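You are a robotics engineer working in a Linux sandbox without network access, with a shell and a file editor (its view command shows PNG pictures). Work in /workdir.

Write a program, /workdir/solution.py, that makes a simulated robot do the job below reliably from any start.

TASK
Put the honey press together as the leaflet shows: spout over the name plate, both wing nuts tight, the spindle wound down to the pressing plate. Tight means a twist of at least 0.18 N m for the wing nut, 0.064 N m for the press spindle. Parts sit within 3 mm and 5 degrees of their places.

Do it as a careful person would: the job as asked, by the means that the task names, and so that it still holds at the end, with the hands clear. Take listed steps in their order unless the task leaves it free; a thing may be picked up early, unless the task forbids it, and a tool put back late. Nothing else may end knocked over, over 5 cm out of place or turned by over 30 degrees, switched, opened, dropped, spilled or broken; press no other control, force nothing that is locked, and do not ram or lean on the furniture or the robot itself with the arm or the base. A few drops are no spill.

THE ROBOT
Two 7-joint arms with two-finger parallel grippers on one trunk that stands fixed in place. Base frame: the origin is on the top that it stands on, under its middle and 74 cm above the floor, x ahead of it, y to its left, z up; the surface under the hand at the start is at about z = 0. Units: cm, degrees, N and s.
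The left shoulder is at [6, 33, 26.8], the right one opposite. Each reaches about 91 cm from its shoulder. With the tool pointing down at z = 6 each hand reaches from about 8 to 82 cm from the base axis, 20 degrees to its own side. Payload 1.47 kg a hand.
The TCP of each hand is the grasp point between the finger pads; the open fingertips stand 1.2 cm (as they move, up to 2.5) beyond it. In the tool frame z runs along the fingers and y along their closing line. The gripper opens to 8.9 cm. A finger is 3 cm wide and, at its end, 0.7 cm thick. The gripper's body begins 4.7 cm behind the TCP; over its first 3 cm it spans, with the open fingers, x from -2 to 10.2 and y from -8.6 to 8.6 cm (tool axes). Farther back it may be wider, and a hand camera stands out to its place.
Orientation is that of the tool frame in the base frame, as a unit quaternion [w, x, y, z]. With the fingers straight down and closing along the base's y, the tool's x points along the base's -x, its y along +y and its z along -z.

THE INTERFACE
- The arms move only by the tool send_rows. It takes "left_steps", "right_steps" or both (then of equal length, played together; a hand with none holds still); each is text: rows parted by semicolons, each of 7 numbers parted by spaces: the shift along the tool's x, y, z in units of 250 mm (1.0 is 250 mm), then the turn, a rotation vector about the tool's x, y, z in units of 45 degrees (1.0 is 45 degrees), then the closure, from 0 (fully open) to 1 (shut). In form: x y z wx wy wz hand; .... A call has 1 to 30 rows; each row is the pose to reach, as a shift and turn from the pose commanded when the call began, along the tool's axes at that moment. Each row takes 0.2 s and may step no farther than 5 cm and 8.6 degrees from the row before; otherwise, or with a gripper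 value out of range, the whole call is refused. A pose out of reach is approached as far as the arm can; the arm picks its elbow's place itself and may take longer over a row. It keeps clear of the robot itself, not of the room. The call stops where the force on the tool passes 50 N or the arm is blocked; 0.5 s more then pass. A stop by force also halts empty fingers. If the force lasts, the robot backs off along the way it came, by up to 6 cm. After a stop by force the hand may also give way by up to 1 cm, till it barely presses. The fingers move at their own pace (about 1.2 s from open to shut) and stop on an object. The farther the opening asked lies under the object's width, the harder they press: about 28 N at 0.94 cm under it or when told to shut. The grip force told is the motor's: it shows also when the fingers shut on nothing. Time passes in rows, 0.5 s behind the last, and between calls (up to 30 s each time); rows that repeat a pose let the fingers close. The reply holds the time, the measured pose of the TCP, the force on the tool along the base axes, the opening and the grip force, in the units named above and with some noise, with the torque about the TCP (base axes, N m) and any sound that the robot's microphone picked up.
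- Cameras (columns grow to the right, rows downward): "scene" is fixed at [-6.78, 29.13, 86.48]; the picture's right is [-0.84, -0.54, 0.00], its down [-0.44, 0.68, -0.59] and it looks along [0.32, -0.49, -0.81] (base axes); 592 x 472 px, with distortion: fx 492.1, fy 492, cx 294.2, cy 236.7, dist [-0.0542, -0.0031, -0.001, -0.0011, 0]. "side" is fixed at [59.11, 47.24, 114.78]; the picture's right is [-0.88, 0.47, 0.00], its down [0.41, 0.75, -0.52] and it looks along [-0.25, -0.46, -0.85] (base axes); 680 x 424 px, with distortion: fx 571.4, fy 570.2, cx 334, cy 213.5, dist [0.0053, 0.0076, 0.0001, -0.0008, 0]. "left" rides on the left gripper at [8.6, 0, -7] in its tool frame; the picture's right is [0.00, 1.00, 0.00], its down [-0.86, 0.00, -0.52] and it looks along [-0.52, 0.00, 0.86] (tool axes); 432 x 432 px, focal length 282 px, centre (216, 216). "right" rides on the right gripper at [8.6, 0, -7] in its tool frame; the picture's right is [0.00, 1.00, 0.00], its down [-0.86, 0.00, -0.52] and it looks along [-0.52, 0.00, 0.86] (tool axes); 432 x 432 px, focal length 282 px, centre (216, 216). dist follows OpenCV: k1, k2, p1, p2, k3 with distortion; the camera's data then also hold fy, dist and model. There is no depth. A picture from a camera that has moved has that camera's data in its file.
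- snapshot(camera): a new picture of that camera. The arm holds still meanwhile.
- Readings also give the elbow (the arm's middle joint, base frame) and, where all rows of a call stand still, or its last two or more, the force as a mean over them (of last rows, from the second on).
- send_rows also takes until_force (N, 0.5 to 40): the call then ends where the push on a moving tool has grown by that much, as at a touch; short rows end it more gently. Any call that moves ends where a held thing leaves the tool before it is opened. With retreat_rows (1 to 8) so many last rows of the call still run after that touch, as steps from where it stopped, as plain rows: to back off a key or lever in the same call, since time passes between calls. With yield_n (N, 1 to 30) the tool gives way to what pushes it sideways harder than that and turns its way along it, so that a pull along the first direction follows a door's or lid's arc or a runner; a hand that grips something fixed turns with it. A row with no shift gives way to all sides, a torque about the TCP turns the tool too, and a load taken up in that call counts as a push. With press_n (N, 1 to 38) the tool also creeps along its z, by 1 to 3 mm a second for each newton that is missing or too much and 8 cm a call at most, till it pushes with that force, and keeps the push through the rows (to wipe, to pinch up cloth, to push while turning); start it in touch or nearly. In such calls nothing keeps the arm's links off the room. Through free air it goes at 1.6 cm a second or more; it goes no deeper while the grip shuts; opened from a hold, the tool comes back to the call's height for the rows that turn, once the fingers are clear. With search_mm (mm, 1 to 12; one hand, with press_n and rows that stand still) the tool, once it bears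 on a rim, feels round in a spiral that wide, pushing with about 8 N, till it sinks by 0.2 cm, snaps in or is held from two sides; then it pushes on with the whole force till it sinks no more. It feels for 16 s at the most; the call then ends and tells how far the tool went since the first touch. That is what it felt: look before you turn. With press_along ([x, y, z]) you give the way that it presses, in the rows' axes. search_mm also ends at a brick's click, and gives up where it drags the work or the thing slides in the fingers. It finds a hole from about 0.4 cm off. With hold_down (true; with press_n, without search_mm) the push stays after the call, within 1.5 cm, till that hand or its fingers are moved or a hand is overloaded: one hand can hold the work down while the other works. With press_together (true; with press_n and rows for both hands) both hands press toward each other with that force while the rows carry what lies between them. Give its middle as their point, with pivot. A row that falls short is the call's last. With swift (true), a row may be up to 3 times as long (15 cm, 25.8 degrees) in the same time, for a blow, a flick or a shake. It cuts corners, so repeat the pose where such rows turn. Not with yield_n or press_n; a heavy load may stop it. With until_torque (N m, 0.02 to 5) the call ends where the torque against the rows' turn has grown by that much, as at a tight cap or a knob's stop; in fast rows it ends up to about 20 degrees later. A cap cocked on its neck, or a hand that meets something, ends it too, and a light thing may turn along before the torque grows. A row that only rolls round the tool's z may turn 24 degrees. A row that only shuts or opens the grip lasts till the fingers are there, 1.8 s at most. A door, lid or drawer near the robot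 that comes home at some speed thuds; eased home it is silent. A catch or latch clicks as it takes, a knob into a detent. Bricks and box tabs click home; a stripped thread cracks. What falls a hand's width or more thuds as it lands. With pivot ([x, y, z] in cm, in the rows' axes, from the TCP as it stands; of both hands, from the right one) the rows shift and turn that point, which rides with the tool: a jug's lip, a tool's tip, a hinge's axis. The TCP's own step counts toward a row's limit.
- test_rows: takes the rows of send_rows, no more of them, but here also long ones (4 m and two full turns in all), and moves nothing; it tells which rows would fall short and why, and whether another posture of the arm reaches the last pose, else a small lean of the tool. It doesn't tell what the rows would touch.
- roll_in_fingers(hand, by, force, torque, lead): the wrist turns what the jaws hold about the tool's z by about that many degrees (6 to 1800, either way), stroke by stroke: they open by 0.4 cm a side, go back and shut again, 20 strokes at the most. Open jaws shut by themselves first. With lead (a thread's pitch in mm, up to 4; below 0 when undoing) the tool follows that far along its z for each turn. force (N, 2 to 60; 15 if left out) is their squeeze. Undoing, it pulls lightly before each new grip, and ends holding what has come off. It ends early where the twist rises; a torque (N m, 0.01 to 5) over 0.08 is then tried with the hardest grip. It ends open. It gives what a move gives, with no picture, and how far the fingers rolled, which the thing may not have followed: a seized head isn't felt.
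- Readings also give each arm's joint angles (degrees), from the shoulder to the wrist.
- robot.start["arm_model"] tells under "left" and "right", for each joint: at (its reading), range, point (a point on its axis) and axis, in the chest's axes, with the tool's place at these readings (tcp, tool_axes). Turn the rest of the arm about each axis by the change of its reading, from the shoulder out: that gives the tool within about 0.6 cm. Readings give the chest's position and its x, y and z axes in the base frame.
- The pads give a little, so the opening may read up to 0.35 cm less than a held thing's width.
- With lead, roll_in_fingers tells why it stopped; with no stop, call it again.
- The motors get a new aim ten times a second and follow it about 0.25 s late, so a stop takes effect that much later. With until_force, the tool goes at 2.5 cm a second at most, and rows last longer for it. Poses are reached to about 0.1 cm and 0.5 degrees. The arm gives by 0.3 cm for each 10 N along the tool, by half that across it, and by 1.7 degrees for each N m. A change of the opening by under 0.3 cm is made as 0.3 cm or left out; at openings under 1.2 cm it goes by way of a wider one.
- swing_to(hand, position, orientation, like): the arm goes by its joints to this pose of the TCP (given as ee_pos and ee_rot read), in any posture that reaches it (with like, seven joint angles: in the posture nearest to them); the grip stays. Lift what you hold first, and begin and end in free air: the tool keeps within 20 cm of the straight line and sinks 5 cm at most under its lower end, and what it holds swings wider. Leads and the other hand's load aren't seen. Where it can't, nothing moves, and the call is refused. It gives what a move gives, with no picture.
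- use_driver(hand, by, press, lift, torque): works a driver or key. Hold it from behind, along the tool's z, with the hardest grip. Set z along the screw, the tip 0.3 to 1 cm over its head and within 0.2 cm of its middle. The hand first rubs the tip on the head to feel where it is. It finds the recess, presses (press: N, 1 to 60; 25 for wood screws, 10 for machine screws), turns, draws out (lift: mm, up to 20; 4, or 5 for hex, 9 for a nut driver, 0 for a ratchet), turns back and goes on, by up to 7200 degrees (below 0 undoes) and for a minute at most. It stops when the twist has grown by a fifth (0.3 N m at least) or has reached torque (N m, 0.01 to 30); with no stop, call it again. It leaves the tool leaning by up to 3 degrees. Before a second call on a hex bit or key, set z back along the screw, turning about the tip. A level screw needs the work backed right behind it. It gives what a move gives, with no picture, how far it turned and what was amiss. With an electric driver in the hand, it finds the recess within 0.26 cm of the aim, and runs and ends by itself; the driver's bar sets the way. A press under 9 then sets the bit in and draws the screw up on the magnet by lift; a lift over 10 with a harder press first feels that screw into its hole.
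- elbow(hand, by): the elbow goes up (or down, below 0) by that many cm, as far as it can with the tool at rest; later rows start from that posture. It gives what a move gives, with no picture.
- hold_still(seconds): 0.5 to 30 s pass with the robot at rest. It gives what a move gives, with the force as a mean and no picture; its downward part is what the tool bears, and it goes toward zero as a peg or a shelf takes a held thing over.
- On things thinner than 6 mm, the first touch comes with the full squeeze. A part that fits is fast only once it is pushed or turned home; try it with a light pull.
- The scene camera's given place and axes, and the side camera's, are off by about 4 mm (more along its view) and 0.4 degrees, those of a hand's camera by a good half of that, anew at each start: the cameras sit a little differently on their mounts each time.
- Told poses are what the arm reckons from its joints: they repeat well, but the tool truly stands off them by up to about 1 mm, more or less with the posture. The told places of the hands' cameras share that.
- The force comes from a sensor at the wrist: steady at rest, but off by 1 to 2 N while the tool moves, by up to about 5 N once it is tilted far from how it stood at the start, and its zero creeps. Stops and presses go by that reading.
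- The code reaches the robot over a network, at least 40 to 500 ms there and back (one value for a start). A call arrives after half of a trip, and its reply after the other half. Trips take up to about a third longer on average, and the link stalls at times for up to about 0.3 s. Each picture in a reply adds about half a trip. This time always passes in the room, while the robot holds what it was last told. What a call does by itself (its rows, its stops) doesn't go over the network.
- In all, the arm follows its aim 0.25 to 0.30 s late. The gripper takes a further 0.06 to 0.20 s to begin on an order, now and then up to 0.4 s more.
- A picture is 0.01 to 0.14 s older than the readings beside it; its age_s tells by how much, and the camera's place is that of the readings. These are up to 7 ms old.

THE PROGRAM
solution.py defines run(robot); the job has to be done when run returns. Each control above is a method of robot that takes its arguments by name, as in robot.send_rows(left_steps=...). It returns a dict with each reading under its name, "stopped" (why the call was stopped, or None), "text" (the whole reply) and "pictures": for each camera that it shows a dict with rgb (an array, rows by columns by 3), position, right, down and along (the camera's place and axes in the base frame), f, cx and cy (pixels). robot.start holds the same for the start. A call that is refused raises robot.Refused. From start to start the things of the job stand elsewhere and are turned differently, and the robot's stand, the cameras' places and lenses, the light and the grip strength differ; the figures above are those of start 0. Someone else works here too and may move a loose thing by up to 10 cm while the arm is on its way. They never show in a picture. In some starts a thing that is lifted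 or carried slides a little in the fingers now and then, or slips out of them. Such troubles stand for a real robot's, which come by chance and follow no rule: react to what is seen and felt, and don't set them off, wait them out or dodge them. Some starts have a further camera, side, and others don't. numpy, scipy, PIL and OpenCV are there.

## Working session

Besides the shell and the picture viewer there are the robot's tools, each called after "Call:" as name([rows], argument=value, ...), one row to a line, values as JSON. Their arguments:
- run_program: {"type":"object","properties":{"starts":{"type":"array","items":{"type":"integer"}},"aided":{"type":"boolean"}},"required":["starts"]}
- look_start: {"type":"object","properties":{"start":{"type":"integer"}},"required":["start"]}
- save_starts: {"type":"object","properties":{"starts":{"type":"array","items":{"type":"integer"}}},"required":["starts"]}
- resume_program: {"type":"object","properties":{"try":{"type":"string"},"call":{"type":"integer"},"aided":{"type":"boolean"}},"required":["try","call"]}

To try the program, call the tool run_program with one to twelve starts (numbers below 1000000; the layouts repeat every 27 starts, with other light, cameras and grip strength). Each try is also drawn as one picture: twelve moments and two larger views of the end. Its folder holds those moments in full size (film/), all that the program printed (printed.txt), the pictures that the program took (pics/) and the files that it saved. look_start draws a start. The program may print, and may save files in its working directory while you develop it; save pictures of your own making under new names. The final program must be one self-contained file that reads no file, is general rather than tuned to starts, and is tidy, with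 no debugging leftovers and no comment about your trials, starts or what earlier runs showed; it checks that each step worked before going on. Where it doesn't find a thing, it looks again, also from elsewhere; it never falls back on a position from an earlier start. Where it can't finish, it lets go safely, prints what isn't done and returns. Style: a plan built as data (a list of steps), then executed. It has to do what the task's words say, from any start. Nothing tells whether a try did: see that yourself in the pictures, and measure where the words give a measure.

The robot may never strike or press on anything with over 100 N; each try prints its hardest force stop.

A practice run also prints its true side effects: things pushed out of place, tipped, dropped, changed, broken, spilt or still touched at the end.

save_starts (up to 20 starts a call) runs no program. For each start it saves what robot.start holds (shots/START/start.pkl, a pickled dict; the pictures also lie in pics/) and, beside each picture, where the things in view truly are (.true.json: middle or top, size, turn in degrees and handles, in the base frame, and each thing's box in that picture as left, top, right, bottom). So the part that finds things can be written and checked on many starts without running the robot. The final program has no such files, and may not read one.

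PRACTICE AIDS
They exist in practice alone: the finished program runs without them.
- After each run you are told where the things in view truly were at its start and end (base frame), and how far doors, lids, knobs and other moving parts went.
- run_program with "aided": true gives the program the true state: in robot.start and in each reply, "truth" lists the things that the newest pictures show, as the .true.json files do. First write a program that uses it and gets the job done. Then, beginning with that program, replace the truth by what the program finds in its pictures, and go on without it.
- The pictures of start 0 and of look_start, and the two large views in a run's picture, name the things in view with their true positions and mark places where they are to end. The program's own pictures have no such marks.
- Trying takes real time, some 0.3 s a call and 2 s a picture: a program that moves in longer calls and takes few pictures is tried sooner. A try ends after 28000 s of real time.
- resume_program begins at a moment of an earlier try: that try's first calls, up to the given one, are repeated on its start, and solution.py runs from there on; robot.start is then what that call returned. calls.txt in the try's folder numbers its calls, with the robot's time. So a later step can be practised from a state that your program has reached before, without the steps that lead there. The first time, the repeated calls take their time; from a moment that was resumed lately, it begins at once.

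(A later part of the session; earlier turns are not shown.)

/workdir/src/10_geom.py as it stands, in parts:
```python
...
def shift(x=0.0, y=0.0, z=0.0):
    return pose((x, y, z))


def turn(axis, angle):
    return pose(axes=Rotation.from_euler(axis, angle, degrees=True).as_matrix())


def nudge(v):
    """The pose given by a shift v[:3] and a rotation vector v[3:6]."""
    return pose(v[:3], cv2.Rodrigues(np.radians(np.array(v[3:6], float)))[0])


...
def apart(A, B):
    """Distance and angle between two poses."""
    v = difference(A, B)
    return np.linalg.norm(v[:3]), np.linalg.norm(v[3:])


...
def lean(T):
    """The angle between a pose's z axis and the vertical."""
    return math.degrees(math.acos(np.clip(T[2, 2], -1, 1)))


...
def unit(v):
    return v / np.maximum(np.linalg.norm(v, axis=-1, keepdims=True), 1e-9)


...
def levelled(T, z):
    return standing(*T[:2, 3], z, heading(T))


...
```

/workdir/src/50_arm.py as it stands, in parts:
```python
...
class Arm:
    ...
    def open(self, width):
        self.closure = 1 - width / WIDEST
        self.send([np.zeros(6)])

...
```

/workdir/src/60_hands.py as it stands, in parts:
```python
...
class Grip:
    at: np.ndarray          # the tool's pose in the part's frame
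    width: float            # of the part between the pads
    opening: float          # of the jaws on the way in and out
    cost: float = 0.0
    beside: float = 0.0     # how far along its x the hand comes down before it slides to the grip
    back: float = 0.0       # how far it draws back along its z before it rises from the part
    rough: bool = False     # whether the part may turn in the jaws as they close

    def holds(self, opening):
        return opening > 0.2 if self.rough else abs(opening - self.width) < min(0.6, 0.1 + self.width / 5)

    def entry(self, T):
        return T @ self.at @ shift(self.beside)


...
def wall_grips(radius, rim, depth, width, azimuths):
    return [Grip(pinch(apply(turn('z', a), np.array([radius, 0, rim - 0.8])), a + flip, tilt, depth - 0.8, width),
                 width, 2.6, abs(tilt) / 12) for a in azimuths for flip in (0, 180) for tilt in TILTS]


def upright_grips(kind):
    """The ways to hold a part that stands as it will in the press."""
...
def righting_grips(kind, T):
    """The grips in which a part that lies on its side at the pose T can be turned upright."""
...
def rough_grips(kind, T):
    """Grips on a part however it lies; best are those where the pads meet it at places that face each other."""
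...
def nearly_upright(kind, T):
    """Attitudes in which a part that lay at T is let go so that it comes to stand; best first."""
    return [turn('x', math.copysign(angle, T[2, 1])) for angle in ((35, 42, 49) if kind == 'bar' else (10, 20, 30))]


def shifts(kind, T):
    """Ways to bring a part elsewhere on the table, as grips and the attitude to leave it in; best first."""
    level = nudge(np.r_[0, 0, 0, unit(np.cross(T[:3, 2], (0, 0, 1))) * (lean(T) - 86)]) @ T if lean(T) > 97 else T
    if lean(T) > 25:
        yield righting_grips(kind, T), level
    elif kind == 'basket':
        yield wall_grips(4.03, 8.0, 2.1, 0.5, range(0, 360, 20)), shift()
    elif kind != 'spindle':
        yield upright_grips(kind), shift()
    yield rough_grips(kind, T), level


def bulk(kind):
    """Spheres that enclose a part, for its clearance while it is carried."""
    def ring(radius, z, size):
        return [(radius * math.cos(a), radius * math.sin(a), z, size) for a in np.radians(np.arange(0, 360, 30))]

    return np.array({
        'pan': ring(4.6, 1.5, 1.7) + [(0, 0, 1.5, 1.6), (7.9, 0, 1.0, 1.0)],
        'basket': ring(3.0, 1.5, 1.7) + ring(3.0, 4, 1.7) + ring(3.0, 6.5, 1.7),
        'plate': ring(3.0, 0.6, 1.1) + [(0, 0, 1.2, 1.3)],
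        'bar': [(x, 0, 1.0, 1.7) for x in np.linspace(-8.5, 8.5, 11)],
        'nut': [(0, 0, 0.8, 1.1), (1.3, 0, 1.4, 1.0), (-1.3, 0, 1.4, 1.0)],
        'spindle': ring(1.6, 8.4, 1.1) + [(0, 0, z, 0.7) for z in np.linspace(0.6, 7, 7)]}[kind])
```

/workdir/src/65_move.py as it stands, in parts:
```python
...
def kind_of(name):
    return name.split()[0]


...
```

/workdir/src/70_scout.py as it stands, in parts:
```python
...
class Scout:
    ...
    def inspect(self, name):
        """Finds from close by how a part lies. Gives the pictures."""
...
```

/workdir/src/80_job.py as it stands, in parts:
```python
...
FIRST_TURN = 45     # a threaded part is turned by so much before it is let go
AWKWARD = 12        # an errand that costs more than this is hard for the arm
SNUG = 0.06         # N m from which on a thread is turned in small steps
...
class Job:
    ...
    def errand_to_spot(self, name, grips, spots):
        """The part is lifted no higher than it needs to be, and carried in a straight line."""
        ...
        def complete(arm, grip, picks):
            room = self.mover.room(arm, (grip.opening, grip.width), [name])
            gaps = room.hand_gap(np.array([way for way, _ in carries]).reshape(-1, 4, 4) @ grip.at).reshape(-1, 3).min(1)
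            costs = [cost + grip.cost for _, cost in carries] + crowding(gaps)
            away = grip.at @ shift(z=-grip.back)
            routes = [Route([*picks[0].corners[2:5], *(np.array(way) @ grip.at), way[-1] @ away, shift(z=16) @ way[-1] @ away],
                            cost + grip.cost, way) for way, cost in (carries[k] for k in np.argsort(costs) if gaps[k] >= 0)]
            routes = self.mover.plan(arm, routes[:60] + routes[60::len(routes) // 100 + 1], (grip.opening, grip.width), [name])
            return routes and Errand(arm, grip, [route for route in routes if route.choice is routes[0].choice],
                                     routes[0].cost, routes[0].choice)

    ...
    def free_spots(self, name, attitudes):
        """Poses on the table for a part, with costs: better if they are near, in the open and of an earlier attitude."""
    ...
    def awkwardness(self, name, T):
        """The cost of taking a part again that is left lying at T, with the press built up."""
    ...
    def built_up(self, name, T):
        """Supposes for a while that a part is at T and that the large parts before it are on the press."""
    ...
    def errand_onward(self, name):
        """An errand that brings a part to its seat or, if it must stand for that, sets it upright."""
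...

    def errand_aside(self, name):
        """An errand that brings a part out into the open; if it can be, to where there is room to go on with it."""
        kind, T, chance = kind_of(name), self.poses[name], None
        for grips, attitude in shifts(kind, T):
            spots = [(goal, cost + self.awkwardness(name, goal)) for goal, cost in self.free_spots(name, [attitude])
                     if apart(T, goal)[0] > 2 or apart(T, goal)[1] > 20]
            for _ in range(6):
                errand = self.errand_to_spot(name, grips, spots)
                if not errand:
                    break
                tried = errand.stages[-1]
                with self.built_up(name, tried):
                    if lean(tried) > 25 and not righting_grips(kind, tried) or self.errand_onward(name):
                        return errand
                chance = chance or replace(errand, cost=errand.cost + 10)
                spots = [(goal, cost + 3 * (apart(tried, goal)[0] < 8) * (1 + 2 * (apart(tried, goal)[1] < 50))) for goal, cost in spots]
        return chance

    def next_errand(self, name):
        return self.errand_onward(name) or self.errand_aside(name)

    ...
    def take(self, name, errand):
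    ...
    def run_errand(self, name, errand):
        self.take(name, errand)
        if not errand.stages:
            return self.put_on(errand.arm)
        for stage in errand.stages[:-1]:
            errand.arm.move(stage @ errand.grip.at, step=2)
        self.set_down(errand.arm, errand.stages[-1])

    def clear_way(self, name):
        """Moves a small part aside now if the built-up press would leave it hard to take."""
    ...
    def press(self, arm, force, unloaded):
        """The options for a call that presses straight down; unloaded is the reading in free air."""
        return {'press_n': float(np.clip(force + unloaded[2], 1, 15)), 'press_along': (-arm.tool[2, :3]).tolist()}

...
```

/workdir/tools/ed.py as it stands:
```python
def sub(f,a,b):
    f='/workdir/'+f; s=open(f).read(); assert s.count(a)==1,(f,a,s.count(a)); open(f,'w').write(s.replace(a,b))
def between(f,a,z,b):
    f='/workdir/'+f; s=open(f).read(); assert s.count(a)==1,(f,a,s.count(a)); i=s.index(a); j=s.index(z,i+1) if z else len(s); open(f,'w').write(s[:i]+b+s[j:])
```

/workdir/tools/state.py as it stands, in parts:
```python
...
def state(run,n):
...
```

```bash
cd /workdir; sed -n 260,500p src/80_job.py; cat src/90_plan.py
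```

```text
        self.lower(arm, grip.entry(self.poses[name]))
        if grip.beside:
            self.lower(arm, self.poses[name] @ grip.at)
        self.clasp(arm, name, grip)
        self.missed.clear()
        arm.held, arm.load, arm.grip = name, inverse(grip.at), grip
        self.scout.offered.pop(name, None)

    def let_go(self, arm):
        self.poses[arm.held], arm.held = arm.tool @ arm.load, None
        arm.open(arm.grip.opening)
        if arm.grip.back:
            arm.move(arm.aim @ shift(z=-arm.grip.back), step=1)
        self.mover.rise(arm)

    def set_down(self, arm, goal):
        """Lowers the held part to its pose on the table, by feel, and lets it go."""
        goal = goal @ inverse(arm.load)
        if arm.feel(shift(z=1) @ goal) < 0.3:
            arm.feel(shift(z=-0.5) @ goal, 0.1, 3)
        self.let_go(arm)

    def run_errand(self, name, errand):
        self.take(name, errand)
        if not errand.stages:
            return self.put_on(errand.arm)
        for stage in errand.stages[:-1]:
            errand.arm.move(stage @ errand.grip.at, step=2)
        self.set_down(errand.arm, errand.stages[-1])

    def clear_way(self, name):
        """Moves a small part aside now if the built-up press would leave it hard to take."""
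        self.scout.inspect(name)
        with self.built_up(name, self.poses[name]):
            later = self.next_errand(name)
        now = (not later or later.cost > AWKWARD) and self.errand_aside(name)
        if now and (not later or now.cost < later.cost + 3 * later.grip.rough):
            self.run_errand(name, now)
            self.scout.inspect(name)

    # ---- putting parts on the press

    def line_up(self, arm, yaw):
        """Brings the held part just over its place, going by pictures that show them both."""
        seat = SEATS[arm.held]
        for _ in range(5):
            view = arm.picture()
            self.scout.in_hand(arm, view)
            place = seat.place(self.scout.see_press([view], 0.12, seat.below), yaw)
            hover = shift(z=seat.entry + HOVER) @ place
            distance, angle = apart(hover, arm.tool @ arm.load)
            if distance > 2:
                self.lower(arm, shift(z=1) @ hover @ inverse(arm.load))
            arm.move(hover @ inverse(arm.load), step=0.5, exact=True)
            if distance < 0.25 and angle < 1.5:
                break
        return place

    def press(self, arm, force, unloaded):
        """The options for a call that presses straight down; unloaded is the reading in free air."""
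        return {'press_n': float(np.clip(force + unloaded[2], 1, 15)), 'press_along': (-arm.tool[2, :3]).tolist()}

    def insert(self, arm, place, search):
        """Lowers the lined-up part; tells whether it went home, or for a thread, whether it holds."""
        seat, hover, unloaded = SEATS[arm.held], arm.tool, arm.reading('force')

        def height():
            return (arm.tool @ arm.load)[2, 3] - place[2, 3]

        def sink():
            arm.feel(shift(z=-0.4 - height()) @ arm.tool, 0.07 if seat.thread else 0.14, 4)

        sink()
        if search and (seat.thread or height() > 0.25):
            arm.send([np.zeros(6)] * 2, search_mm=4, **self.press(arm, 6, unloaded))
            sink()
        if seat.thread:
            arm.orbit((arm.tool @ arm.load)[:3, 3], FIRST_TURN, 0, 5, **self.press(arm, 5, unloaded))
            arm.rest()
            home = height() < 0.3 and arm.feel(shift(z=0.8) @ arm.tool, 0.07, 4) > 0.35
        else:
            home = height() < 0.25
        if not home:
            arm.feel(shift(z=hover[2, 3] - arm.tool[2, 3]) @ arm.tool, 0.2, 8)
            arm.move(hover)
        return home

    def put_on(self, arm):
        name = arm.held
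        self.mover.rise(arm)
        self.scout.in_hand(arm, arm.picture())
        yaw = self.mover.go(arm, self.ways_on(name, arm.load), (arm.opening, arm.grip.opening)).choice
        self.scout.offered[name] = SEATS[name].place(self.poses, yaw)
        if not any(self.insert(arm, self.line_up(arm, yaw), search) for search in (False, True, True)):
            raise Setback(f'the {kind_of(name)} does not go into its place')
        self.let_go(arm)
        self.scout.offered[name] = self.poses[name]

    def sits(self, name):
        """Looks at a part from two sides, and tells whether it sits in its place."""
        seat = SEATS[name]
        self.scout.mounted.discard(name)
        views = self.scout.inspect(name)
        if apart(self.poses['frame'] @ seat.at, self.poses[name])[0] > 4:
            self.scout.offered.pop(name, None)
            return False
        self.scout.offered[name] = self.poses[name]
        frame = self.scout.see_press(views, 0.3)['frame']
        self.scout.move_press(frame)
        T = inverse(frame) @ self.poses[name]
        if seat.holds(T):
            self.poses[name] = self.poses['frame'] @ levelled(T, T[2, 3] if seat.thread else seat.at[2, 3])
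            self.scout.mounted.add(name)
            del self.scout.offered[name]
        return seat.holds(T)

    def mount(self, name):
        """Brings a part to its place, or starts it on its thread; by way of the table if need be."""
        for tries in itertools.count():
            if self.sits(name):
                return
            errand = tries < 5 and self.next_errand(name)
            if not errand:
                raise Setback(f'there is no way to get the {kind_of(name)} to its place')
            self.run_errand(name, errand)

    # ---- threads

    def reach_round(self, name):
        """Brings a hand over a threaded part and finds its axis from both ends of a stroke.

        Gives the arm and the part's heading at which a stroke ends.
        """
        thread, T = SEATS[name].thread, self.poses[name]
        grip, (x, y, z) = thread.grip, T[:3, 3]
        routes = [Route([standing(x, y, height, yaw - turned) @ grip.at
                         for height, turned in ((z, 0), (z, 95), (thread.end, 190))], 0, yaw - 185) for yaw in ANY]
        arm = self.mover.arms[0]
        arm.open(grip.opening)
        route = self.mover.go(arm, routes, (grip.opening, grip.width), [name])
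        self.lower(arm, shift(z=2.5) @ route.corners[2])
        views = [arm.picture()]
        arm.roll(180)
        views.append(arm.picture())
        T = self.scout.refit(name, views, (0.2, 0.2, 0.1, 0.3, 0.3, 10))
        ahead = 185 - (route.choice + 185 - heading(T)) % thread.period
        self.poses[name] = standing(*T[:3, 3], route.choice + ahead)
        arm.roll(5 - ahead)
        arm.move(shift(z=2) @ self.poses[name] @ grip.at, exact=True)
        self.lower(arm, self.poses[name] @ grip.at)
        return arm, route.choice

    def screw_down(self, name):
        """Turns a started part stroke by stroke, and in small steps where its twist has begun to rise."""
        thread, (arm, last) = SEATS[name].thread, self.reach_round(name)
        grip, small_steps = thread.grip, 2

        def ahead():
            return wrap(heading(self.poses[name]) - last - 90) + 90

        def screw(angle, **options):
            before, T = heading(arm.tool), self.poses[name]
            reply = arm.orbit(T[:3, 3], angle, thread.pitch, **options)
            turned = wrap(before - heading(arm.tool) - 90) + 90
            self.poses[name] = self.scout.offered[name] = shift(z=-thread.pitch * turned / 360) @ T @ turn('z', -turned)
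            return reply

        while self.poses[name][2, 3] > thread.end - 0.35:
            arm.move(self.poses[name] @ grip.at, exact=True)
            arm.rest()
            free = arm.reading('ft_torque')[2]
            self.clasp(arm, name, grip)
            for _ in range(70):
                if ahead() <= 3:
                    break
                if small_steps:
                    screw(3)
                    arm.rest()
                    twist = arm.reading('ft_torque')[2] - free
                    if twist >= thread.twist:
                        arm.open(grip.opening)
                        return self.mover.rise(arm)
                    small_steps -= twist < SNUG
                elif screw(ahead(), until_torque=SNUG)['stopped']:
                    small_steps = 8
            arm.open(grip.opening)
            arm.roll(-180)
            self.poses[name] = self.poses[name] @ turn('z', 180)
        raise Setback(f'the {kind_of(name)} does not get tight')

    def wind(self, name):
        """Winds a started part down until it is tight, and looks whether it is all the way down."""
        if name not in self.scout.mounted:
            self.mount(name)
        self.scout.mounted.discard(name)
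        self.scout.offered[name] = self.poses[name]
        self.screw_down(name)
        if not self.sits(name) or self.poses[name][2, 3] > SEATS[name].thread.end + 0.25:
            raise Setback(f'the {kind_of(name)} is not wound down')

    def review(self):
        """Looks whether all parts are still in their places."""
        _, views = self.scout.close_views('plate', 32)
        frame = self.scout.see_press(views, 0.3)['frame']
        for name, seat in SEATS.items():
            fit = fit_pose(views, SHAPES[kind_of(name)], self.poses[name], (0.1, 0.1, 0.1, 0.3, 0.3, 2), (8, 4, 2),
                           self.scout.hiders(views, [name]))
            if fit.count > FEW and (fit.support < FIRM or not seat.holds(inverse(frame) @ fit.pose)):
                raise Setback(f'the {kind_of(name)} has left its place')

    # ---- setbacks

    def clear_hands(self):
        """Puts down what is held, opens the fingers and lifts the hands."""
        for arm in self.mover.arms:
            arm.rest(1.5)
            if arm.opening < 0.15:
                arm.held = None
            if arm.held:
                T = self.poses[arm.held]
                back = [(T, -3 if arm.held == 'spindle' and lean(T) < 25 else 5)] if T[2, 3] < 1.5 else []
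                routes = [Route([goal @ inverse(arm.load)], cost, goal) for goal, cost in back + self.free_spots(arm.held, [T])]
                self.scout.offered.pop(arm.held, None)
                self.set_down(arm, self.mover.go(arm, routes, (arm.opening, arm.grip.opening)).choice)
            if arm.reading('grasp_force') > 5:
                arm.open(np.clip(arm.opening + 1, 2.6, WIDEST))
            self.mover.rise(arm)

    def recover(self):
        self.clear_hands()
        if 'frame' in self.poses:
            self.scout.survey()


# ---------------------------------------------------------------------------- the plan

@dataclass
class Step:
    title: str
    action: object
    parts: tuple = ()


PLAN = [
    Step('find the press and its parts', Job.prepare),
    Step('see that the first wing nut stays within reach', Job.clear_way, ('nut 1',)),
    Step('see that the second wing nut stays within reach', Job.clear_way, ('nut 2',)),
    Step('see that the spindle stays within reach', Job.clear_way, ('spindle',)),
    Step('set the drip pan in the frame, spout over the name plate', Job.mount, ('pan',)),
    Step('stand the basket in the pan', Job.mount, ('basket',)),
    Step('lay the pressing plate in the basket', Job.mount, ('plate',)),
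    Step('put the cross bar on the posts', Job.mount, ('bar',)),
    Step('start the first wing nut', Job.mount, ('nut 1',)),
    Step('tighten the first wing nut', Job.wind, ('nut 1',)),
    Step('start the second wing nut', Job.mount, ('nut 2',)),
    Step('tighten the second wing nut', Job.wind, ('nut 2',)),
    Step('start the spindle in the bar', Job.mount, ('spindle',)),
    Step('wind the spindle down to the plate', Job.wind, ('spindle',)),
    Step('look the press over', Job.review),
]
ATTEMPTS = 8


def carry_out(job, step):
    """Tries a step until it has worked; tells whether it has."""
    for attempt in range(ATTEMPTS):
        try:
            if attempt:
                job.recover()
            step.action(job, *step.parts)
            return True
        except Setback as setback:
            print(f'{step.title}: {setback}')
    return False


def run(robot):
    job = Job(robot)
    left = list(itertools.dropwhile(lambda step: carry_out(job, step), PLAN))
    with contextlib.suppress(Setback):
        job.clear_hands()
    print('Not done: ' + '; '.join(step.title for step in left) if left else 'The honey press is assembled.')
```

```bash
cd /workdir; cat tools/dry.sh tools/fake.py tools/build.sh tools/lg.sh tools/state.py; cat dev/trace.py dev/aid.py
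```

```text
#!/bin/bash
cd /workdir; export OMP_NUM_THREADS=1
L=("$@"); [ ${#L[@]} -eq 0 ] && L=($(seq 0 26))
A=(); B=(); for i in "${!L[@]}"; do if ((i%2)); then B+=(${L[$i]}); else A+=(${L[$i]}); fi; done
(QUIET=1 timeout 1500 python3 tools/fake.py "${A[@]}" > tmp/d1.txt 2>&1 & QUIET=1 timeout 1500 python3 tools/fake.py "${B[@]}" > tmp/d2.txt 2>&1; wait); sort -n tmp/d1.txt tmp/d2.txt | cut -c1-230
# kinematic dry run of the whole job on a layout (no vision, no contact)
exec(open('/workdir/tools/lay.py').read())
import time
class Fake:
    class Refused(Exception): pass
    def __init__(s,st):
        s.start=pickle.load(open(f'/workdir/shots/{st}/start.pkl','rb')); s.r={k:v for k,v in s.start.items() if k.startswith(('left_','right_'))}; s.n=0; s.job=None; s.worst=9; s.swings=0
    def arm(s,side): return s.job.mover.arms[side=='left']
    def setq(s,side,q):
        T=s.arm(side).chain.frames(q)[0,7]; x,y,z,w=Rotation.from_matrix(T[:3,:3]).as_quat()
        s.r.update({side+'_joint angles':list(q),side+'_ee_pos':list(T[:3,3]),side+'_ee_rot':[w,x,y,z]})
    def reply(s): s.n+=1; return dict(s.r,stopped=None)
    def watch(s,side,q):
        a=s.arm(side); B=a.chain.body(q,s.r[side+'_gripper_width']); B=B[len(a.chain.spheres[0]):]
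        g=room_gap(B[None,:,:3],B[:,3],s.true.solids()[1:3]+shape_of('leaflet',s.true.poses['leaflet'])+s.true.clutter)[0]
        if g<s.worst and s.n>6: s.worst=g; s.where=s.step+side[0]+str(s.n)
    def send_rows(s,**kw):
        side='left' if 'left_steps' in kw else 'right'; a=s.arm(side); q=a.joints[None]; T0=a.tool; prev=T0
        for row in kw[side+'_steps'].split(';'):
            v=np.array(row.split(),float); T=T0@nudge(np.r_[v[:3]*25,v[3:6]*45]); d,an=apart(prev,T); prev=T
            assert d<=5 and (an<=8.6 or (an<=24 and not v[:5].any())),(d,an)
            q,miss=a.chain.track(q,T[None],3); q=np.clip(q,*a.chain.limits); s.watch(side,q[0])
        s.setq(side,q[0]); w=WIDEST*(1-v[6]); s.r[side+'_gripper_width']=w if w>0.01 else s.width
        return s.reply()
    def swing_to(s,hand,like,**kw):
        for q in np.linspace(s.arm(hand).joints,like,12): s.watch(hand,q)
        s.setq(hand,np.array(like)); s.swings+=1; return s.reply()
    def hold_still(s,**kw): return s.reply()
class V:
    def __init__(s,arm): s.arm=arm
Arm.picture=lambda s: V(s)
Scout.refit=lambda s,name,*a,**k: s.poses[name]
Scout.in_hand=lambda s,*a,**k: None
Scout.see_press=lambda s,*a,**k: dict(s.poses)
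Scout.inspect=lambda s,name: s.close_views(name,NEAR[kind_of(name)])[1]
Job.review=lambda s: s.scout.close_views('plate',32)
def insert(s,arm,place,search):
    arm.move(place@inverse(arm.load))
    if SEATS[arm.held].thread: arm.orbit((arm.tool@arm.load)[:3,3],FIRST_TURN,0,5)
    return True
Job.insert=insert
def screw_down(s,name):
    arm,last=s.reach_round(name); T=s.poses[name]; arm.orbit(T[:3,3],wrap(heading(T)-last-90)+90,0); arm.roll(-180); T[2,3]=SEATS[name].thread.end; s.mover.rise(arm)
Job.screw_down=screw_down
_clasp=Job.clasp
def clasp(s,arm,name,grip):
    arm.robot.width=grip.width; arm.robot.out.append('%s%s%d'%(name[0]+name[-1],arm.side[0].upper(),180-lean(arm.tool))+('(w%.1f)'%grip.width if (name in SMALL and grip.width<3.9 and grip.width!=1.8 or name=='basket' and grip.width<1) else '')); _clasp(s,arm,name,grip)
Job.clasp=clasp
def set_down(s,arm,goal):
    arm.move(goal@inverse(arm.load)); n=arm.held; T0=s.poses[n]; s.let_go(arm); T=s.poses[n]; arm.robot.out.append('>%.0f/%.0fcm/up%.0f'%(lean(T),apart(T0,T)[0],s.lift))
    if lean(T)<35: s.poses[n]=standing(*T[:2,3],0,heading(T))
    elif n[:3]=='nut' and abs(T[2,0])<.1: s.poses[n]=T@turn('z',18.5)
Job.set_down=set_down
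_re=Job.run_errand
def run_errand(s,name,e):
    s.lift=e.stages[0][2,3]-s.poses[name][2,3] if e.stages else 0; s.mover.arms[0].robot.out.append('c%.0f'%e.cost); _re(s,name,e)
Job.run_errand=run_errand
def dry(st,verbose=False):
    r=Fake(st); job=r.job=Job(r); r.true,_=layout(st); r.out=[]; t0=time.time(); r.step='prepare'
    for a in job.mover.arms: r.setq(a.side,a.joints); a.rest()
    try:
        for a in job.mover.arms: a.move(shift(z=max(0,38-a.tool[2,3]))@a.tool)
        arm=job.mover.arms[0]; n=0
        for x,y,az in STATIONS:
            with contextlib.suppress(NoRoom):
                job.mover.look(arm,(x,max(y,job.bench.corner[1]+15),0),{52:0,46:1},{24:0,12:.7},around(az)); n+=1
                job.bench.corner=r.true.corner.copy()
        job.poses['frame']=F=r.true.poses['frame']
        for az in (-90,0,90,180):
            with contextlib.suppress(NoRoom): job.mover.look(arm,apply(F,np.array([0,0,4])),{30:0,35:1},{0:0,10:1},around(az)); n+=10
        r.out+=['views%d'%n]*(n<46); job.poses.update({k:v.copy() for k,v in r.true.poses.items()}); job.bench.clutter=r.true.clutter; job.scout.calibrated=set(job.mover.arms)
        for step in PLAN[1:]:
            r.step=step.title; t1=time.time(); r.out+=['|']*(step.parts==('pan',))
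            getattr(job,step.action.__name__)(*step.parts)
            if verbose: print(step.title,'%.1fs'%(time.time()-t1),r.n,arm.joints)
    except Setback as e: r.out.append('FAIL %s: %s'%(r.step,e))
    print(st,'%.0fs calls %d swings %d gap %.1f(%s)'%(time.time()-t0,r.n,r.swings,r.worst,r.where[-12:]),' '.join(r.out),flush=True)
    return job
if __name__=='__main__':
    for st in map(int,sys.argv[1:]): dry(st,'QUIET' not in os.environ)
def why(job,name,grips):
    T=job.poses[name]; high=lifted(T,bulk(kind_of(name)),job.bench.travel_height()); print(name,T[:3,3],'lean %.0f roll %.0f axis %.0f'%(lean(T),np.degrees(np.arcsin(T[2,0])),heading(T@turn('y',-90))))
    for g in grips:
        op=(g.opening,g.width); tools=sampled([[high@g.at,T@g.at]],1)[0]; out=[]
        for arm in job.mover.arms:
            room=job.mover.room(arm,op,[name]); gap=room.hand_gap(tools)
            if arm.side=='right':
                S={'table':room.solids[:1],'wall':room.solids[1:3],'clutter':job.bench.clutter,**{n:shape_of(n,P) for n,P in job.poses.items() if n!=name}}
                d={(n,w):room_gap(carried(tools,sp),sp[:,3],s).min() for n,s in S.items() for w,sp in (('body',room.body),('fing',room.fingers))}
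                out.append('tilt %.0f w%.1f gap %.2f '%(180-lean(T@g.at),g.width,gap.min())+' '.join('%s/%s %.2f'%(*k,v) for k,v in d.items() if v<(.7 if k[1]=='body' else .08)))
            if gap.min()>=0:
                q,miss=arm.chain.track(arm.chain.random_postures(200),np.tile(T@g.at,(200,1,1)),30,1e-2); q=wrap(q); c=arm.chain.clearance(q,room); k=np.argmax(c-100*miss)
                out.append('%s ik %.1f n%d plan %d'%(arm.side[0],c[k]-100*miss[k],np.sum((c>0)&(miss<.1)),len(job.mover.plan(arm,[Route([high@g.at,T@g.at])],op,[name]))))
        print('  ',' | '.join(out))
#!/bin/bash
cd /workdir; cat src/*.py "$@" > solution.py; python3 -c "import ast;ast.parse(open('solution.py').read())" && wc -l solution.py
#!/bin/bash
# condensed log: run, width, further lines to leave out
grep -v '^  #' /workdir/runs/$1/log.txt | grep -v "^>\|^!!!\|    found\|    corner\|    mount\|    press\|    below\|sits .* False${3:+\\|$3}" | sed 's/sups \[\([0-9.]*\)[^]]*\]/sup \1/; s/^    //; s/  */ /g; s/\[ /[/g; s/ \]/]/g' | cut -c1-${2:-150}
# rebuilds a Job from a snapshot of a run, on the kinematic fake robot
import sys; _argv=sys.argv; sys.argv=sys.argv[:1]
exec(open('/workdir/tools/fake.py').read().replace("if __name__=='__main__':","if False:"))
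sys.argv=_argv
def state(run,n):
    f=[f for f in sorted(glob.glob(f'/workdir/runs/{run}/s*.pkl')) if int(os.path.basename(f)[1:5])<=n][-1]
    d=pickle.load(open(f,'rb')); e=d['extra']; st=int(run.split('start')[1])%27
    r=Fake(st); r.r.update({k:v for k,v in d['reply'].items() if k.startswith(('left_','right_'))}); r.start.update(r.r); job=r.job=Job(r); r.true,_=layout(st); r.step=''; r.out=[]; r.width=d['reply'][d['cam']+'_gripper_width']
    job.poses.update(e['poses']); job.bench.corner=e['corner']; job.scout.mounted=set(e['mounted']); job.bench.clutter=[tube(r_,(0,h),at=shift(*c)) for c,r_,h in e['tubes']] if 'tubes' in e else r.true.clutter; job.scout.calibrated=set(job.mover.arms)
    arm=job.mover.arms[d['cam']=='left']; arm.held,arm.load=e['held'],e['load']
    if arm.held: arm.grip=Grip(**e['grip']) if e.get('grip') else Grip(inverse(arm.load),arm.opening,arm.opening+1.5)
    return job,arm

# ---- development wrapper
import traceback
_run = run
def _truth(spy):
    return true_world(spy.last.get('truth') or []) if spy.last.get('truth') else {}
def _fmt(T):
    return '%s h%.1f l%.1f' % (T[:3, 3], heading(T), lean(T)) + (' r%.0f' % np.degrees(np.arcsin(T[2, 0])) if lean(T) > 45 else '')
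def _err(spy, name, T):
    L = _truth(spy).get(kind_of(name))
    if not L: return ''
    P = min(L, key=lambda P: apart(P, T)[0])
    return 'err%s dh%.1f' % (T[:3, 3] - P[:3, 3], wrap(heading(T) - heading(P), 180))
def _trace(cls, name, after=None):
    f = getattr(cls, name)
    def g(self, *a, **k):
        SPY.depth += 1; t0 = time.process_time()
        if after is None: log('%s> %s %s' % ('>' * SPY.depth, name, [x for x in a if isinstance(x, (str, int, float))])); SPY.tag = name
        try:
            r = f(self, *a, **k)
            if after: after(self, r, *a)
            return r
        except Setback as e:
            log('%s! %s: %s' % ('!' * SPY.depth, name, e)); raise
        finally:
            SPY.depth -= 1
    setattr(cls, name, g)
_fit_pose = fit_pose
def fit_pose(*a, **k):
    SPY.fit = _fit_pose(*a, **k); SPY.fits = SPY.fits[-300:] + [SPY.fit]; return SPY.fit
def _sup(): return 'sup %.2f n%d d%s' % (SPY.fit.support, SPY.fit.count, SPY.fit.values)
for n in ('prepare', 'clear_way', 'mount', 'take', 'set_down', 'run_errand', 'put_on', 'line_up', 'insert', 'sits', 'reach_round', 'wind', 'recover', 'clear_hands', 'let_go', 'review'):
    _trace(Job, n)
for n in ('survey', 'calibrate', 'name_plate', 'inspect'):
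    _trace(Scout, n)
_Fit = Fit
def _best(T):
    f = min((f for f in SPY.fits), key=lambda f: sum(apart(f.pose, T)))
    return 'sup %.2f n%d' % (f.support, f.count)
def _see(s, r, views, lw, singly=None):
    f = SPY.fits[-2 if singly else -1]
    log('    press', _fmt(r['frame']), 'sup %.2f n%d d%s' % (f.support, f.count, f.values), _err(SPY, 'frame', r['frame']))
    if singly: log('    below', singly, _fmt(r[singly]), _sup(), _err(SPY, singly, r[singly]))
_trace(Scout, 'refit', lambda s, r, name, *a: log('    refit', name, _fmt(r), _sup(), _err(SPY, name, r)))
_trace(Scout, 'see_press', _see)
_trace(Scout, 'in_hand', lambda s, r, arm, *a: log('    in hand', arm.held, _fmt(arm.tool @ arm.load), 'sups', np.array([f.support for f in SPY.fits[-11:]]), 'n%d' % SPY.fit.count, 'd', difference(arm.grip.at @ arm.load, np.eye(4)), _err(SPY, arm.held, arm.tool @ arm.load)))
_trace(Scout, 'inspect', lambda s, r, name: log('    inspected', name, _fmt(s.poses[name]), _best(s.poses[name]), _err(SPY, name, s.poses[name])))
_trace(Scout, 'calibrate', lambda s, r, arm: log('    mount', arm.mount))
_trace(Scout, 'survey', lambda s, r: [log('    found', n, _fmt(T), _best(T)) for n, T in s.poses.items()] + [log('    corner', s.bench.corner, 'clutter', [(c.at[:2, 3], round(c.radius, 1)) for c in s.bench.clutter])])
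def _errand(s, r, name, grips, *a):
    log('    errand', name, len(grips), 'spot' if a else 'seat', *((r.arm.side, 'tilt %.0f w%.1f' % (180 - lean(s.poses[name] @ r.grip.at), r.grip.width), 'q', r.routes[0].posture.round(),
        *(('lift %.0f to' % (r.stages[0][2, 3] - s.poses[name][2, 3]), _fmt(r.stages[-1])) if r.stages else ())) if r else ('none',)))
_trace(Job, 'errand_to_seat', _errand); _trace(Job, 'errand_to_spot', _errand)
_trace(Job, 'sits', lambda s, r, name: log('    sits', name, r))
_picture = Arm.picture
def picture(self):
    SPY.extra = {'poses': dict(SPY.job.poses), 'mount': self.mount, 'held': self.held, 'load': self.load, 'corner': SPY.job.bench.corner, 'mounted': set(SPY.job.scout.mounted),
                 'tubes': [(c.at[:2, 3], c.radius, c.span[1]) for c in SPY.job.bench.clutter if c.radius], 'grip': self.grip and vars(self.grip)}
    return _picture(self)
Arm.picture = picture
_init = Job.__init__
def init(self, robot):
    _init(self, robot); SPY.job = self
Job.__init__ = init
def run(robot):
    global SPY
    SPY = Spy(robot); SPY.depth = 0; SPY.fits = []
    try: _run(SPY)
    except Exception:
        log(traceback.format_exc()); print(traceback.format_exc()[-600:])
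    print('calls', SPY.n, 'cpu %.0f' % time.process_time())

# ---- development helpers
import pickle, time, re
np.set_printoptions(precision=2, suppress=True, linewidth=170)
import builtins
def log(*a):
    with open('log.txt', 'a') as f: builtins.print(*a, file=f)
class Spy:
    """Logs calls and stores pictures with readings."""
    def __init__(s, robot):
        s._r = robot; s.start = robot.start; s.Refused = robot.Refused; s.n = 0; s.last = dict(robot.start); s.tag = ''; s.quiet = False; s.extra = {}
    def __getattr__(s, fn):
        def f(**kw):
            try: r = getattr(s._r, fn)(**kw); s.n += 1
            except s.Refused as e:
                log('REFUSED after #%d' % s.n, fn, str(e)[:90], {k: np.round(v, 1) if isinstance(v, list) else str(v)[:60] for k, v in kw.items()}, s.last.get(kw.get('hand', 'right') + '_joint angles')); raise
            s.last.update({k: v for k, v in r.items() if k != 'pictures'})
            if fn == 'snapshot':
                pickle.dump({'pic': r['pictures'][kw['camera']], 'tag': s.tag, 'cam': kw['camera'], 'extra': s.extra, 'reply': {k: v for k, v in s.last.items() if k not in ('pictures', 'arm_model')}}, open('s%04d_%s.pkl' % (s.n, s.tag), 'wb'))
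                return r
            side = kw.get('hand') or ('left' if 'left_steps' in kw else 'right')
            odd = [l for l in r['text'].split('\n') if l and not re.match(r'(time|left_|right_|chest|stops so far|hardest press|(left|right) joints allow)', l)]
            opts = {k: v for k, v in kw.items() if 'steps' not in k and k not in ('position', 'orientation', 'like', 'hand')}
            if 'time' in r and (not s.quiet or odd or r['stopped']):
                log('  #%d t%.0f %s %s %s p%s F%s T%s w%.2f g%.0f' % (s.n, r['time'], fn, side[0], opts or '', r[side + '_ee_pos'], r[side + '_force'], r[side + '_ft_torque'], r[side + '_gripper_width'], r[side + '_grasp_force']),
                      ('dq %.1f' % np.abs(np.array(kw['like']) - r[side + '_joint angles']).max()) if 'like' in kw else '', ('STOP ' + str(r['stopped'])[:75]) if r['stopped'] else '', ' | '.join(l for l in odd if l != r['stopped']), ('q%s' % r[side + '_joint angles']) if odd or fn == 'swing_to' else '')
            return r
        return f
NAMES = {'drip pan': 'pan', 'comb basket': 'basket', 'pressing plate': 'plate', 'cross bar': 'bar', 'wing nut': 'nut', 'press spindle': 'spindle', 'spindle rest': 'rest', 'honey press frame': 'frame', 'honey press leaflet': 'leaflet'}
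def true_pose(t):
    k = NAMES[t['name']]; c = t['centre']; yaw = t['yaw']
    if k == 'frame': return standing(c[0], c[1], 0, yaw + 90)
    if k == 'leaflet': return standing(c[0], c[1], 0, yaw + 90)
    if k == 'pan': return standing(c[0], c[1], c[2] - 1.5, yaw - 90) @ shift(-1.5)
    return standing(*c, yaw) @ turn('x', t['tilt']) @ shift(z=-t['size'][2] / 2)
def true_world(things):
    W = {}
    for t in things:
        if t['name'] in NAMES: W.setdefault(NAMES[t['name']], []).append(true_pose(t))
    return W
```

```bash
cd /workdir; rm -rf bak/src5; cp -r src bak/src5; cat tools/ed.py; cat > tmp/e.py <<'EOF'
exec(open('/workdir/tools/ed.py').read())
H='/workdir/src/60_hands.py'; J='/workdir/src/80_job.py'
between(H,"def shifts(kind, T):","def bulk(kind):",'''def shifts(kind, T):
    """Ways to bring a part elsewhere on the table, as grips and the attitudes to leave it in; best first."""
    level = nudge(np.r_[0, 0, 0, unit(np.cross(T[:3, 2], (0, 0, 1))) * (lean(T) - 86)]) @ T if lean(T) > 97 else T
    if lean(T) > 25:
        if kind != 'spindle':
            yield righting_grips(kind, T), nearly_upright(kind, T)
        yield righting_grips(kind, T), [level]
    elif kind == 'basket':
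        yield wall_grips(4.03, 8.0, 2.1, 0.5, range(0, 360, 20)), [shift()]
    elif kind != 'spindle':
        yield upright_grips(kind), [shift()]
    yield rough_grips(kind, T), [level]


def resting(kind, T):
    """The poses in which a part may come to rest when it is let go at T."""
    if lean(T) < 55 and kind != 'spindle':
        return [levelled(T, 0)]
    if kind == 'nut' and abs(T[2, 0]) < 0.2:
        return [T @ turn('z', roll) for roll in (18, -18)]
    return [T]


''')
sub(J,'''    cost: float
    stages: tuple = ()
''','''    cost: float
    stages: tuple = ()
    sequel: float = 0.0     # what the errands will cost that have to follow it

    @property
    def total(self):
        return self.cost + self.sequel
''')
sub(J,"AWKWARD = 12        # an errand that costs more than this is hard for the arm","EASY, AWKWARD, HOPELESS = 5, 16, 60     # what the errands cost that bring a part to its seat")
sub(J,"routes[0].cost, routes[0].choice)","routes[0].cost, routes[0].choice, EASY)")
between(J,"    def errand_aside(self, name):","    def next_errand(self, name):",'''    def cost_from(self, name, T):
        """What it will cost to bring a part from the pose T to the built-up press."""
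        if lean(T) > 25 and not righting_grips(kind_of(name), T):
            return AWKWARD - 1
        with self.built_up(name, T):
            errand = self.errand_onward(name)
        return errand.total if errand else HOPELESS

    def errand_aside(self, name):
        """An errand that brings a part out into the open, to where it is easy to go on with it."""
        kind, T, found = kind_of(name), self.poses[name], []
        for grips, attitudes in shifts(kind, T):
            spots = [(goal, cost + self.awkwardness(name, goal)) for goal, cost in self.free_spots(name, attitudes)
                     if apart(T, goal)[0] > 4 or apart(T, goal)[1] > 25]
            for _ in range(5):
                errand = self.errand_to_spot(name, grips, spots)
                if not errand:
                    break
                tried = errand.stages[-1]
                found.append(replace(errand, sequel=max(self.cost_from(name, rest) for rest in resting(kind, tried))))
                if found[-1].sequel < AWKWARD:
                    break
                spots = [(goal, cost + 3 * (apart(tried, goal)[0] < 8) * (1 + 2 * (apart(tried, goal)[1] < 50))) for goal, cost in spots]
            if any(errand.sequel < HOPELESS for errand in found):
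                break
        return min(found, key=lambda errand: errand.total, default=None)

''')
between(J,"    def clear_way(self, name):","    # ---- putting parts on the press",'''    def clear_way(self, name):
        """Moves a small part aside now if the built-up press would leave it harder to take."""
        for _ in range(3):
            self.scout.inspect(name)
            with self.built_up(name, self.poses[name]):
                later = self.next_errand(name)
            now = (not later or later.total > AWKWARD) and self.errand_aside(name)
            if not now or later and later.total + 3 * later.grip.rough < now.total:
                return
            self.run_errand(name, now)

''')
EOF
python3 tmp/e.py; sed -i "s/out.append('c%.0f'%e.cost)/out.append('c%.0f+%.0f'%(e.cost,e.sequel))/" tools/fake.py; cat tools/lay.py | head -30; tools/dry.sh 2 3 11 24 12 10
```

```text
def sub(f,a,b):
    f='/workdir/'+f; s=open(f).read(); assert s.count(a)==1,(f,a,s.count(a)); open(f,'w').write(s.replace(a,b))
def between(f,a,z,b):
    f='/workdir/'+f; s=open(f).read(); assert s.count(a)==1,(f,a,s.count(a)); i=s.index(a); j=s.index(z,i+1) if z else len(s); open(f,'w').write(s[:i]+b+s[j:])
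# offline layouts for the planner
exec(open('/workdir/tools/dv.py').read())
import pickle
class NoRobot:
    class Refused(Exception): pass
    def __init__(s,st): s.start=pickle.load(open(f'/workdir/shots/{st}/start.pkl','rb'))
def layout(st):
    b=Bench(); W=true_world(truth(st))
    for k,L in W.items():
        for i,T in enumerate(L): b.poses[k if k!='nut' else f'nut {i+1}']=T
    b.poses.update({n:T for (k,n),T in pickle.load(open('/workdir/tmp/fitted.pkl','rb')).items() if k==st})
    x,y=b.poses['frame'][:2,3]
    b.corner=np.array([x+39.5,y-37.5])
    b.clutter=[tube(t['size'][0]/2,(0,t['size'][2]),at=shift(*t['centre'][:2])) for t in truth(st) if t['name'] not in NAMES]
    m=Mover(NoRobot(st),b)
    return b,m
def setq(arm,q):
    T=arm.chain.frames(np.array(q,float))[0,7]; x,y,z,w=Rotation.from_matrix(T[:3,:3]).as_quat()
    arm.readings.update({arm.side+'_joint angles':list(q),arm.side+'_ee_pos':list(T[:3,3]),arm.side+'_ee_rot':[w,x,y,z]})
                                                                                                                         ^^^^^^^^
                                                                                                                         ^^^^^^^^
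                                     ~~~^^^^^^^^^^^^^^^^^^^^^^^^^^^^^^
                                     ~~~^^^^^^^^^^^^^^^^^^^^^^^^^^^^^^
    for st in map(int,sys.argv[1:]): dry(st,'QUIET' not in os.environ)
    for st in map(int,sys.argv[1:]): dry(st,'QUIET' not in os.environ)
    getattr(job,step.action.__name__)(*step.parts)
    getattr(job,step.action.__name__)(*step.parts)
    s.lift=e.stages[0][2,3]-s.poses[name][2,3] if e.stages else 0; s.mover.arms[0].robot.out.append('c%.0f+%.0f'%(e.cost,e.sequel)); _re(s,name,e)
    s.lift=e.stages[0][2,3]-s.poses[name][2,3] if e.stages else 0; s.mover.arms[0].robot.out.append('c%.0f+%.0f'%(e.cost,e.sequel)); _re(s,name,e)
    ~~~~~~~~~~~~~~~~~~~~~~~~~~~~~~~~~^^^^^^^^^^^^^
    ~~~~~~~~~~~~~~~~~~~~~~~~~~~~~~~~~^^^^^^^^^^^^^
  File "/workdir/tools/fake.py", line 56, in run_errand
  File "/workdir/tools/fake.py", line 56, in run_errand
  File "/workdir/tools/fake.py", line 74, in dry
  File "/workdir/tools/fake.py", line 74, in dry
  File "/workdir/tools/fake.py", line 80, in <module>
  File "/workdir/tools/fake.py", line 80, in <module>
  File "<string>", line 1816, in clear_way
  File "<string>", line 1816, in clear_way
AttributeError: 'Errand' object has no attribute 'sequel'
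AttributeError: 'Errand' object has no attribute 'sequel'
Traceback (most recent call last):
Traceback (most recent call last):Traceback (most recent call last):
  File "/workdir/tmp/e.py", line 3, in <module>
    between(H,"def shifts(kind, T):","def bulk(kind):",'''def shifts(kind, T):
    ~~~~~~~^^^^^^^^^^^^^^^^^^^^^^^^^^^^^^^^^^^^^^^^^^^^^^^^^^^^^^^^^^^^^^^^^^^
  File "<string>", line 4, in between
FileNotFoundError: [Errno 2] No such file or directory: '/workdir//workdir/src/60_hands.py'
```

```bash
cd /workdir; sed -i "s#H='/workdir/src/60_hands.py'; J='/workdir/src/80_job.py'#H='src/60_hands.py'; J='src/80_job.py'#" tmp/e.py; python3 tmp/e.py && tools/dry.sh 2 3 11 24 12 10
```

```text
2 71s calls 439 swings 67 gap 1.3( the barr392) c9+3 n1R35 >20/4cm/up2 | c4+0 pnR0 c7+8 btR14(w0.5) >0/3cm/up2 c8+0 btR14 c4+0 peR15 c2+0 brR0 c2+0 n1R0 c10+5 n2R20 >30/8cm/up2 c3+0 n2R0 c5+0 seR29
3 59s calls 443 swings 66 gap 0.7(wing nutr266) c12+4 n1R10 >20/14cm/up2 | c5+0 pnR14 c6+8 btR15(w0.5) >0/3cm/up2 c8+0 btR14 c2+0 peR0 c2+0 brR0 c5+0 n1R0 c9+5 n2R50 >30/9cm/up2 c3+0 n2R0 c1+0 seR1
10 110s calls 435 swings 46 gap 1.7(wing nutr217) | c7+0 pnL0 c8+0 btR15 c3+0 peR0 c3+0 brR0 c7+5 n1R0 >30/9cm/up2 c3+0 n1R0 c20+10 n2R34(w2.0) >91/27cm/up6 c4+5 n2R9 >30/1cm/up2 c3+0 n2R0 c1+0 seR1
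11 30s calls 420 swings 66 gap 1.5(wing nutr294) c11+3 n1R30 >30/4cm/up2 | c5+0 pnR14 c17+0 btR14 c1+0 peR0 c2+0 brR0 c3+0 n1R0 c9+5 n2R0 >30/4cm/up2 c4+0 n2R0 c1+0 seR0
12 68s calls 452 swings 48 gap 0.8(wing nutr237) c15+11 n2R29(w3.4) >89/29cm/up6 | c3+0 pnR0 c8+0 btR15 c2+0 peR0 c4+0 brR0 c10+15 n1R0 >89/9cm/up2 c10+5 n1R11 >30/8cm/up2 c4+0 n1R14 c7+5 n2R10 >30/2cm/up2 c2+0 n2R0 c4+0 seR0
24 45s calls 434 swings 52 gap 1.7(wing nutr338) c11+3 n2R20 >30/4cm/up2 | c3+0 pnR14 c6+8 btR14(w0.5) >0/3cm/up2 c8+0 btR14 c1+0 peR0 c3+0 brR0 c5+5 n1R30 >10/10cm/up2 c3+0 n1R0 c2+0 n2R0 c4+0 seR15
```

```bash
cd /workdir; tools/lg.sh 021_start10 | head -40; cat > tmp/t.py <<'EOF'
exec(open('/workdir/tools/state.py').read())
import glob
print([os.path.basename(f) for f in sorted(glob.glob('/workdir/runs/021_start10/s*.pkl'))][:24])
EOF
python3 tmp/t.py
```

```text
!! name_plate: the name plate is not in sight
inspected nut 1 [44.06 -9.14 0.95] h-78.1 l90.1 r0 sup 0.59 n162 err[-0.02 -0.07 0.05] dh-0.1
errand nut 1 14 spot right tilt 0 w4.0 q [18. -7. 14. 125. 2. 62. -160.] lift 2 to [31.34 -3.29 0.44] h-78.1 l30.0
inspected nut 2 [16.91 -27.93 0.99] h-92.0 l90.2 r0 sup 0.55 n118 err[-0.09 -0.1 0.09] dh0.0
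errand nut 2 14 spot none
errand nut 2 14 spot none
errand nut 2 514 spot right tilt 35 w2.2 q [136. -78. -46. 149. -27. 130. -146.] lift 20 to [18.68 -4.84 0.89] h178.0 l90.2 r0
errand nut 2 14 spot right tilt 0 w4.0 q [45. -30. 19. 143. 11. 66. -31.] lift 2 to [19.19 -3.65 0.44] h-92.0 l30.0
inspected spindle [41. -23.11 0.75] h-4.2 l0.6 sup 0.48 n97 err[-0.1 -0.01 -0.05] dh89.8
errand spindle 24 seat right tilt 1 w4.6 q [7. -23. 7. 127. 3. 75. 77.]
inspected pan [17.24 -1.98 0.08] h74.3 l0.1 sup 0.58 n630 err[0.03 -0.03 0.08] dh-0.7
errand pan 160 seat left tilt 0 w0.4 q [65. -13. 12. 128. 3. 65. 45.]
refit pan [17.32 -1.91 0.03] h74.3 l0.0 sup 0.54 n246 d[0.09 -0.05 -0.05 -0.02 0.11 0.] err[0.1 0.04 0.03] dh-0.7
refit pan [17.32 -1.85 0.02] h74.3 l0.0 sup 0.56 n320 d[0.05 0.02 -0.02 -0.03 0.03 -0.] err[0.1 0.1 0.02] dh-0.7
in hand pan [17.22 -1.75 20.38] h75.0 l0.5 sup 0.47 n298 d [-0.02 -0.08 0.01 0. -0.6 -0.76] err[-0.02 0. 0.08] dh-1.0
in hand pan [28.08 -25.45 19.96] h179.8 l0.1 sup 0.48 n249 d [0.01 -0.08 0.49 0.01 -0.94 -0.69] err[0.08 0.05 0.16] dh-0.2
in hand pan [28.04 -25.44 2.82] h-179.6 l0.4 sup 0.55 n264 d [0.01 -0.08 0.49 -0.03 -0.94 -0.66] err[0.04 0.04 0.12] dh-0.6
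inspected pan [28.07 -25.59 1.88] h-179.9 l0.0 sup 0.63 n625 err[-0.03 0.01 0.08] dh0.1
sits pan True
inspected basket [20.07 -47.58 0.05] h0.0 l0.1 sup 0.65 n301 err[-0.03 0.02 0.05] dh6.0
errand basket 432 seat right tilt 15 w8.6 q [-62. -41. 21. 143. 4. 88. 142.]
refit basket [20.1 -47.57 0.04] h0.0 l0.2 sup 0.64 n125 d[0.03 0.01 -0.01 0.02 0.07 -0.] err[-0. 0.03 0.04] dh6.0
refit basket [20.12 -47.55 0.02] h0.0 l0.1 sup 0.69 n221 d[0.02 0.02 -0.02 -0.03 -0.14 0.] err[0.02 0.05 0.02] dh6.0
in hand basket [20.12 -47.51 20.42] h0.3 l0.2 sup 0.63 n387 d [0.06 -0.05 0.02 -0.44 -0.39 0.01] err[-0.08 -0.01 -0.08] dh6.3
in hand basket [28.04 -25.61 20.32] h59.9 l0.3 sup 0.68 n394 d [0.05 -0.06 0.03 -0.44 -0.37 0.01] err[-0.06 -0.01 -0.08] dh6.9
in hand basket [27.98 -25.62 3.41] h60.0 l0.2 sup 0.69 n393 d [0.07 -0.05 0.03 -0.41 -0.42 0.01] err[-0.02 -0.02 0.01] dh7.0
inspected basket [28.05 -25.57 2.25] h60.0 l0.1 sup 0.64 n327 err[-0.05 0.03 0.05] dh7.0
sits basket True
inspected plate [36.45 -42.93 0.04] h0.0 l0.0 sup 0.60 n223 err[-0.05 -0.03 0.04] dh27.0
errand plate 72 seat right tilt 0 w2.2 q [-37. -32. 16. 140. 9. 71. 24.]
refit plate [36.42 -42.93 0.03] h0.0 l0.1 sup 0.66 n75 d[-0.03 -0.01 -0. -0.05 -0.03 0.] err[-0.08 -0.03 0.03] dh27.0
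refit plate [36.46 -42.9 -0.01] h0.0 l0.2 sup 0.67 n133 d[0.04 0.03 -0.04 0.2 0.16 -0.] err[-0.04 0. -0.01] dh27.0
in hand plate [36.37 -42.84 20.6] h-0.1 l0.7 sup 0.61 n140 d [-0.01 0.03 0.09 -0.36 -0.3 -0.] err[-0.03 0.06 -0.1] dh26.9
in hand plate [28.03 -25.59 20.68] h-59.8 l0.2 sup 0.57 n141 d [-0.01 0.03 0.1 -0.3 -0.23 -0.] err[-0.01 0.01 -0.12] dh27.2
in hand plate [28.03 -25.61 10.77] h-59.8 l0.1 sup 0.6 n144 d [-0.01 0.03 0.08 -0.34 -0.29 -0.] err[-0.11 -0.01 -0.13] dh27.2
inspected plate [28.11 -25.53 7.41] h-60.4 l0.2 sup 0.60 n179 err[-0.09 -0.03 0.01] dh26.6
sits plate True
inspected bar [35.71 -3.64 0.05] h79.6 l0.1 sup 0.67 n434 err[-0.09 -0.04 0.05] dh-0.4
errand bar 24 seat right tilt 0 w3.0 q [-44. -48. 69. 123. 44. 81. -71.]
refit bar [35.71 -3.7 0.05] h79.6 l0.1 sup 0.69 n147 d[-0.06 -0.01 0.01 0. -0.03 -0.01] err[-0.09 -0.1 0.05] dh-0.4
['s0011_survey.pkl', 's0017_survey.pkl', 's0022_survey.pkl', 's0027_survey.pkl', 's0032_survey.pkl', 's0037_survey.pkl', 's0042_calibrate.pkl', 's0047_calibrate.pkl', 's0052_calibrate.pkl', 's0057_calibrate.pkl', 's0062_name_plate.pkl', 's0069_name_plate.pkl', 's0079_survey.pkl', 's0084_survey.pkl', 's0089_survey.pkl', 's0094_survey.pkl', 's0099_survey.pkl', 's0104_survey.pkl', 's0112_survey.pkl', 's0117_survey.pkl', 's0122_survey.pkl', 's0127_survey.pkl', 's0132_survey.pkl', 's0137_survey.pkl']
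```

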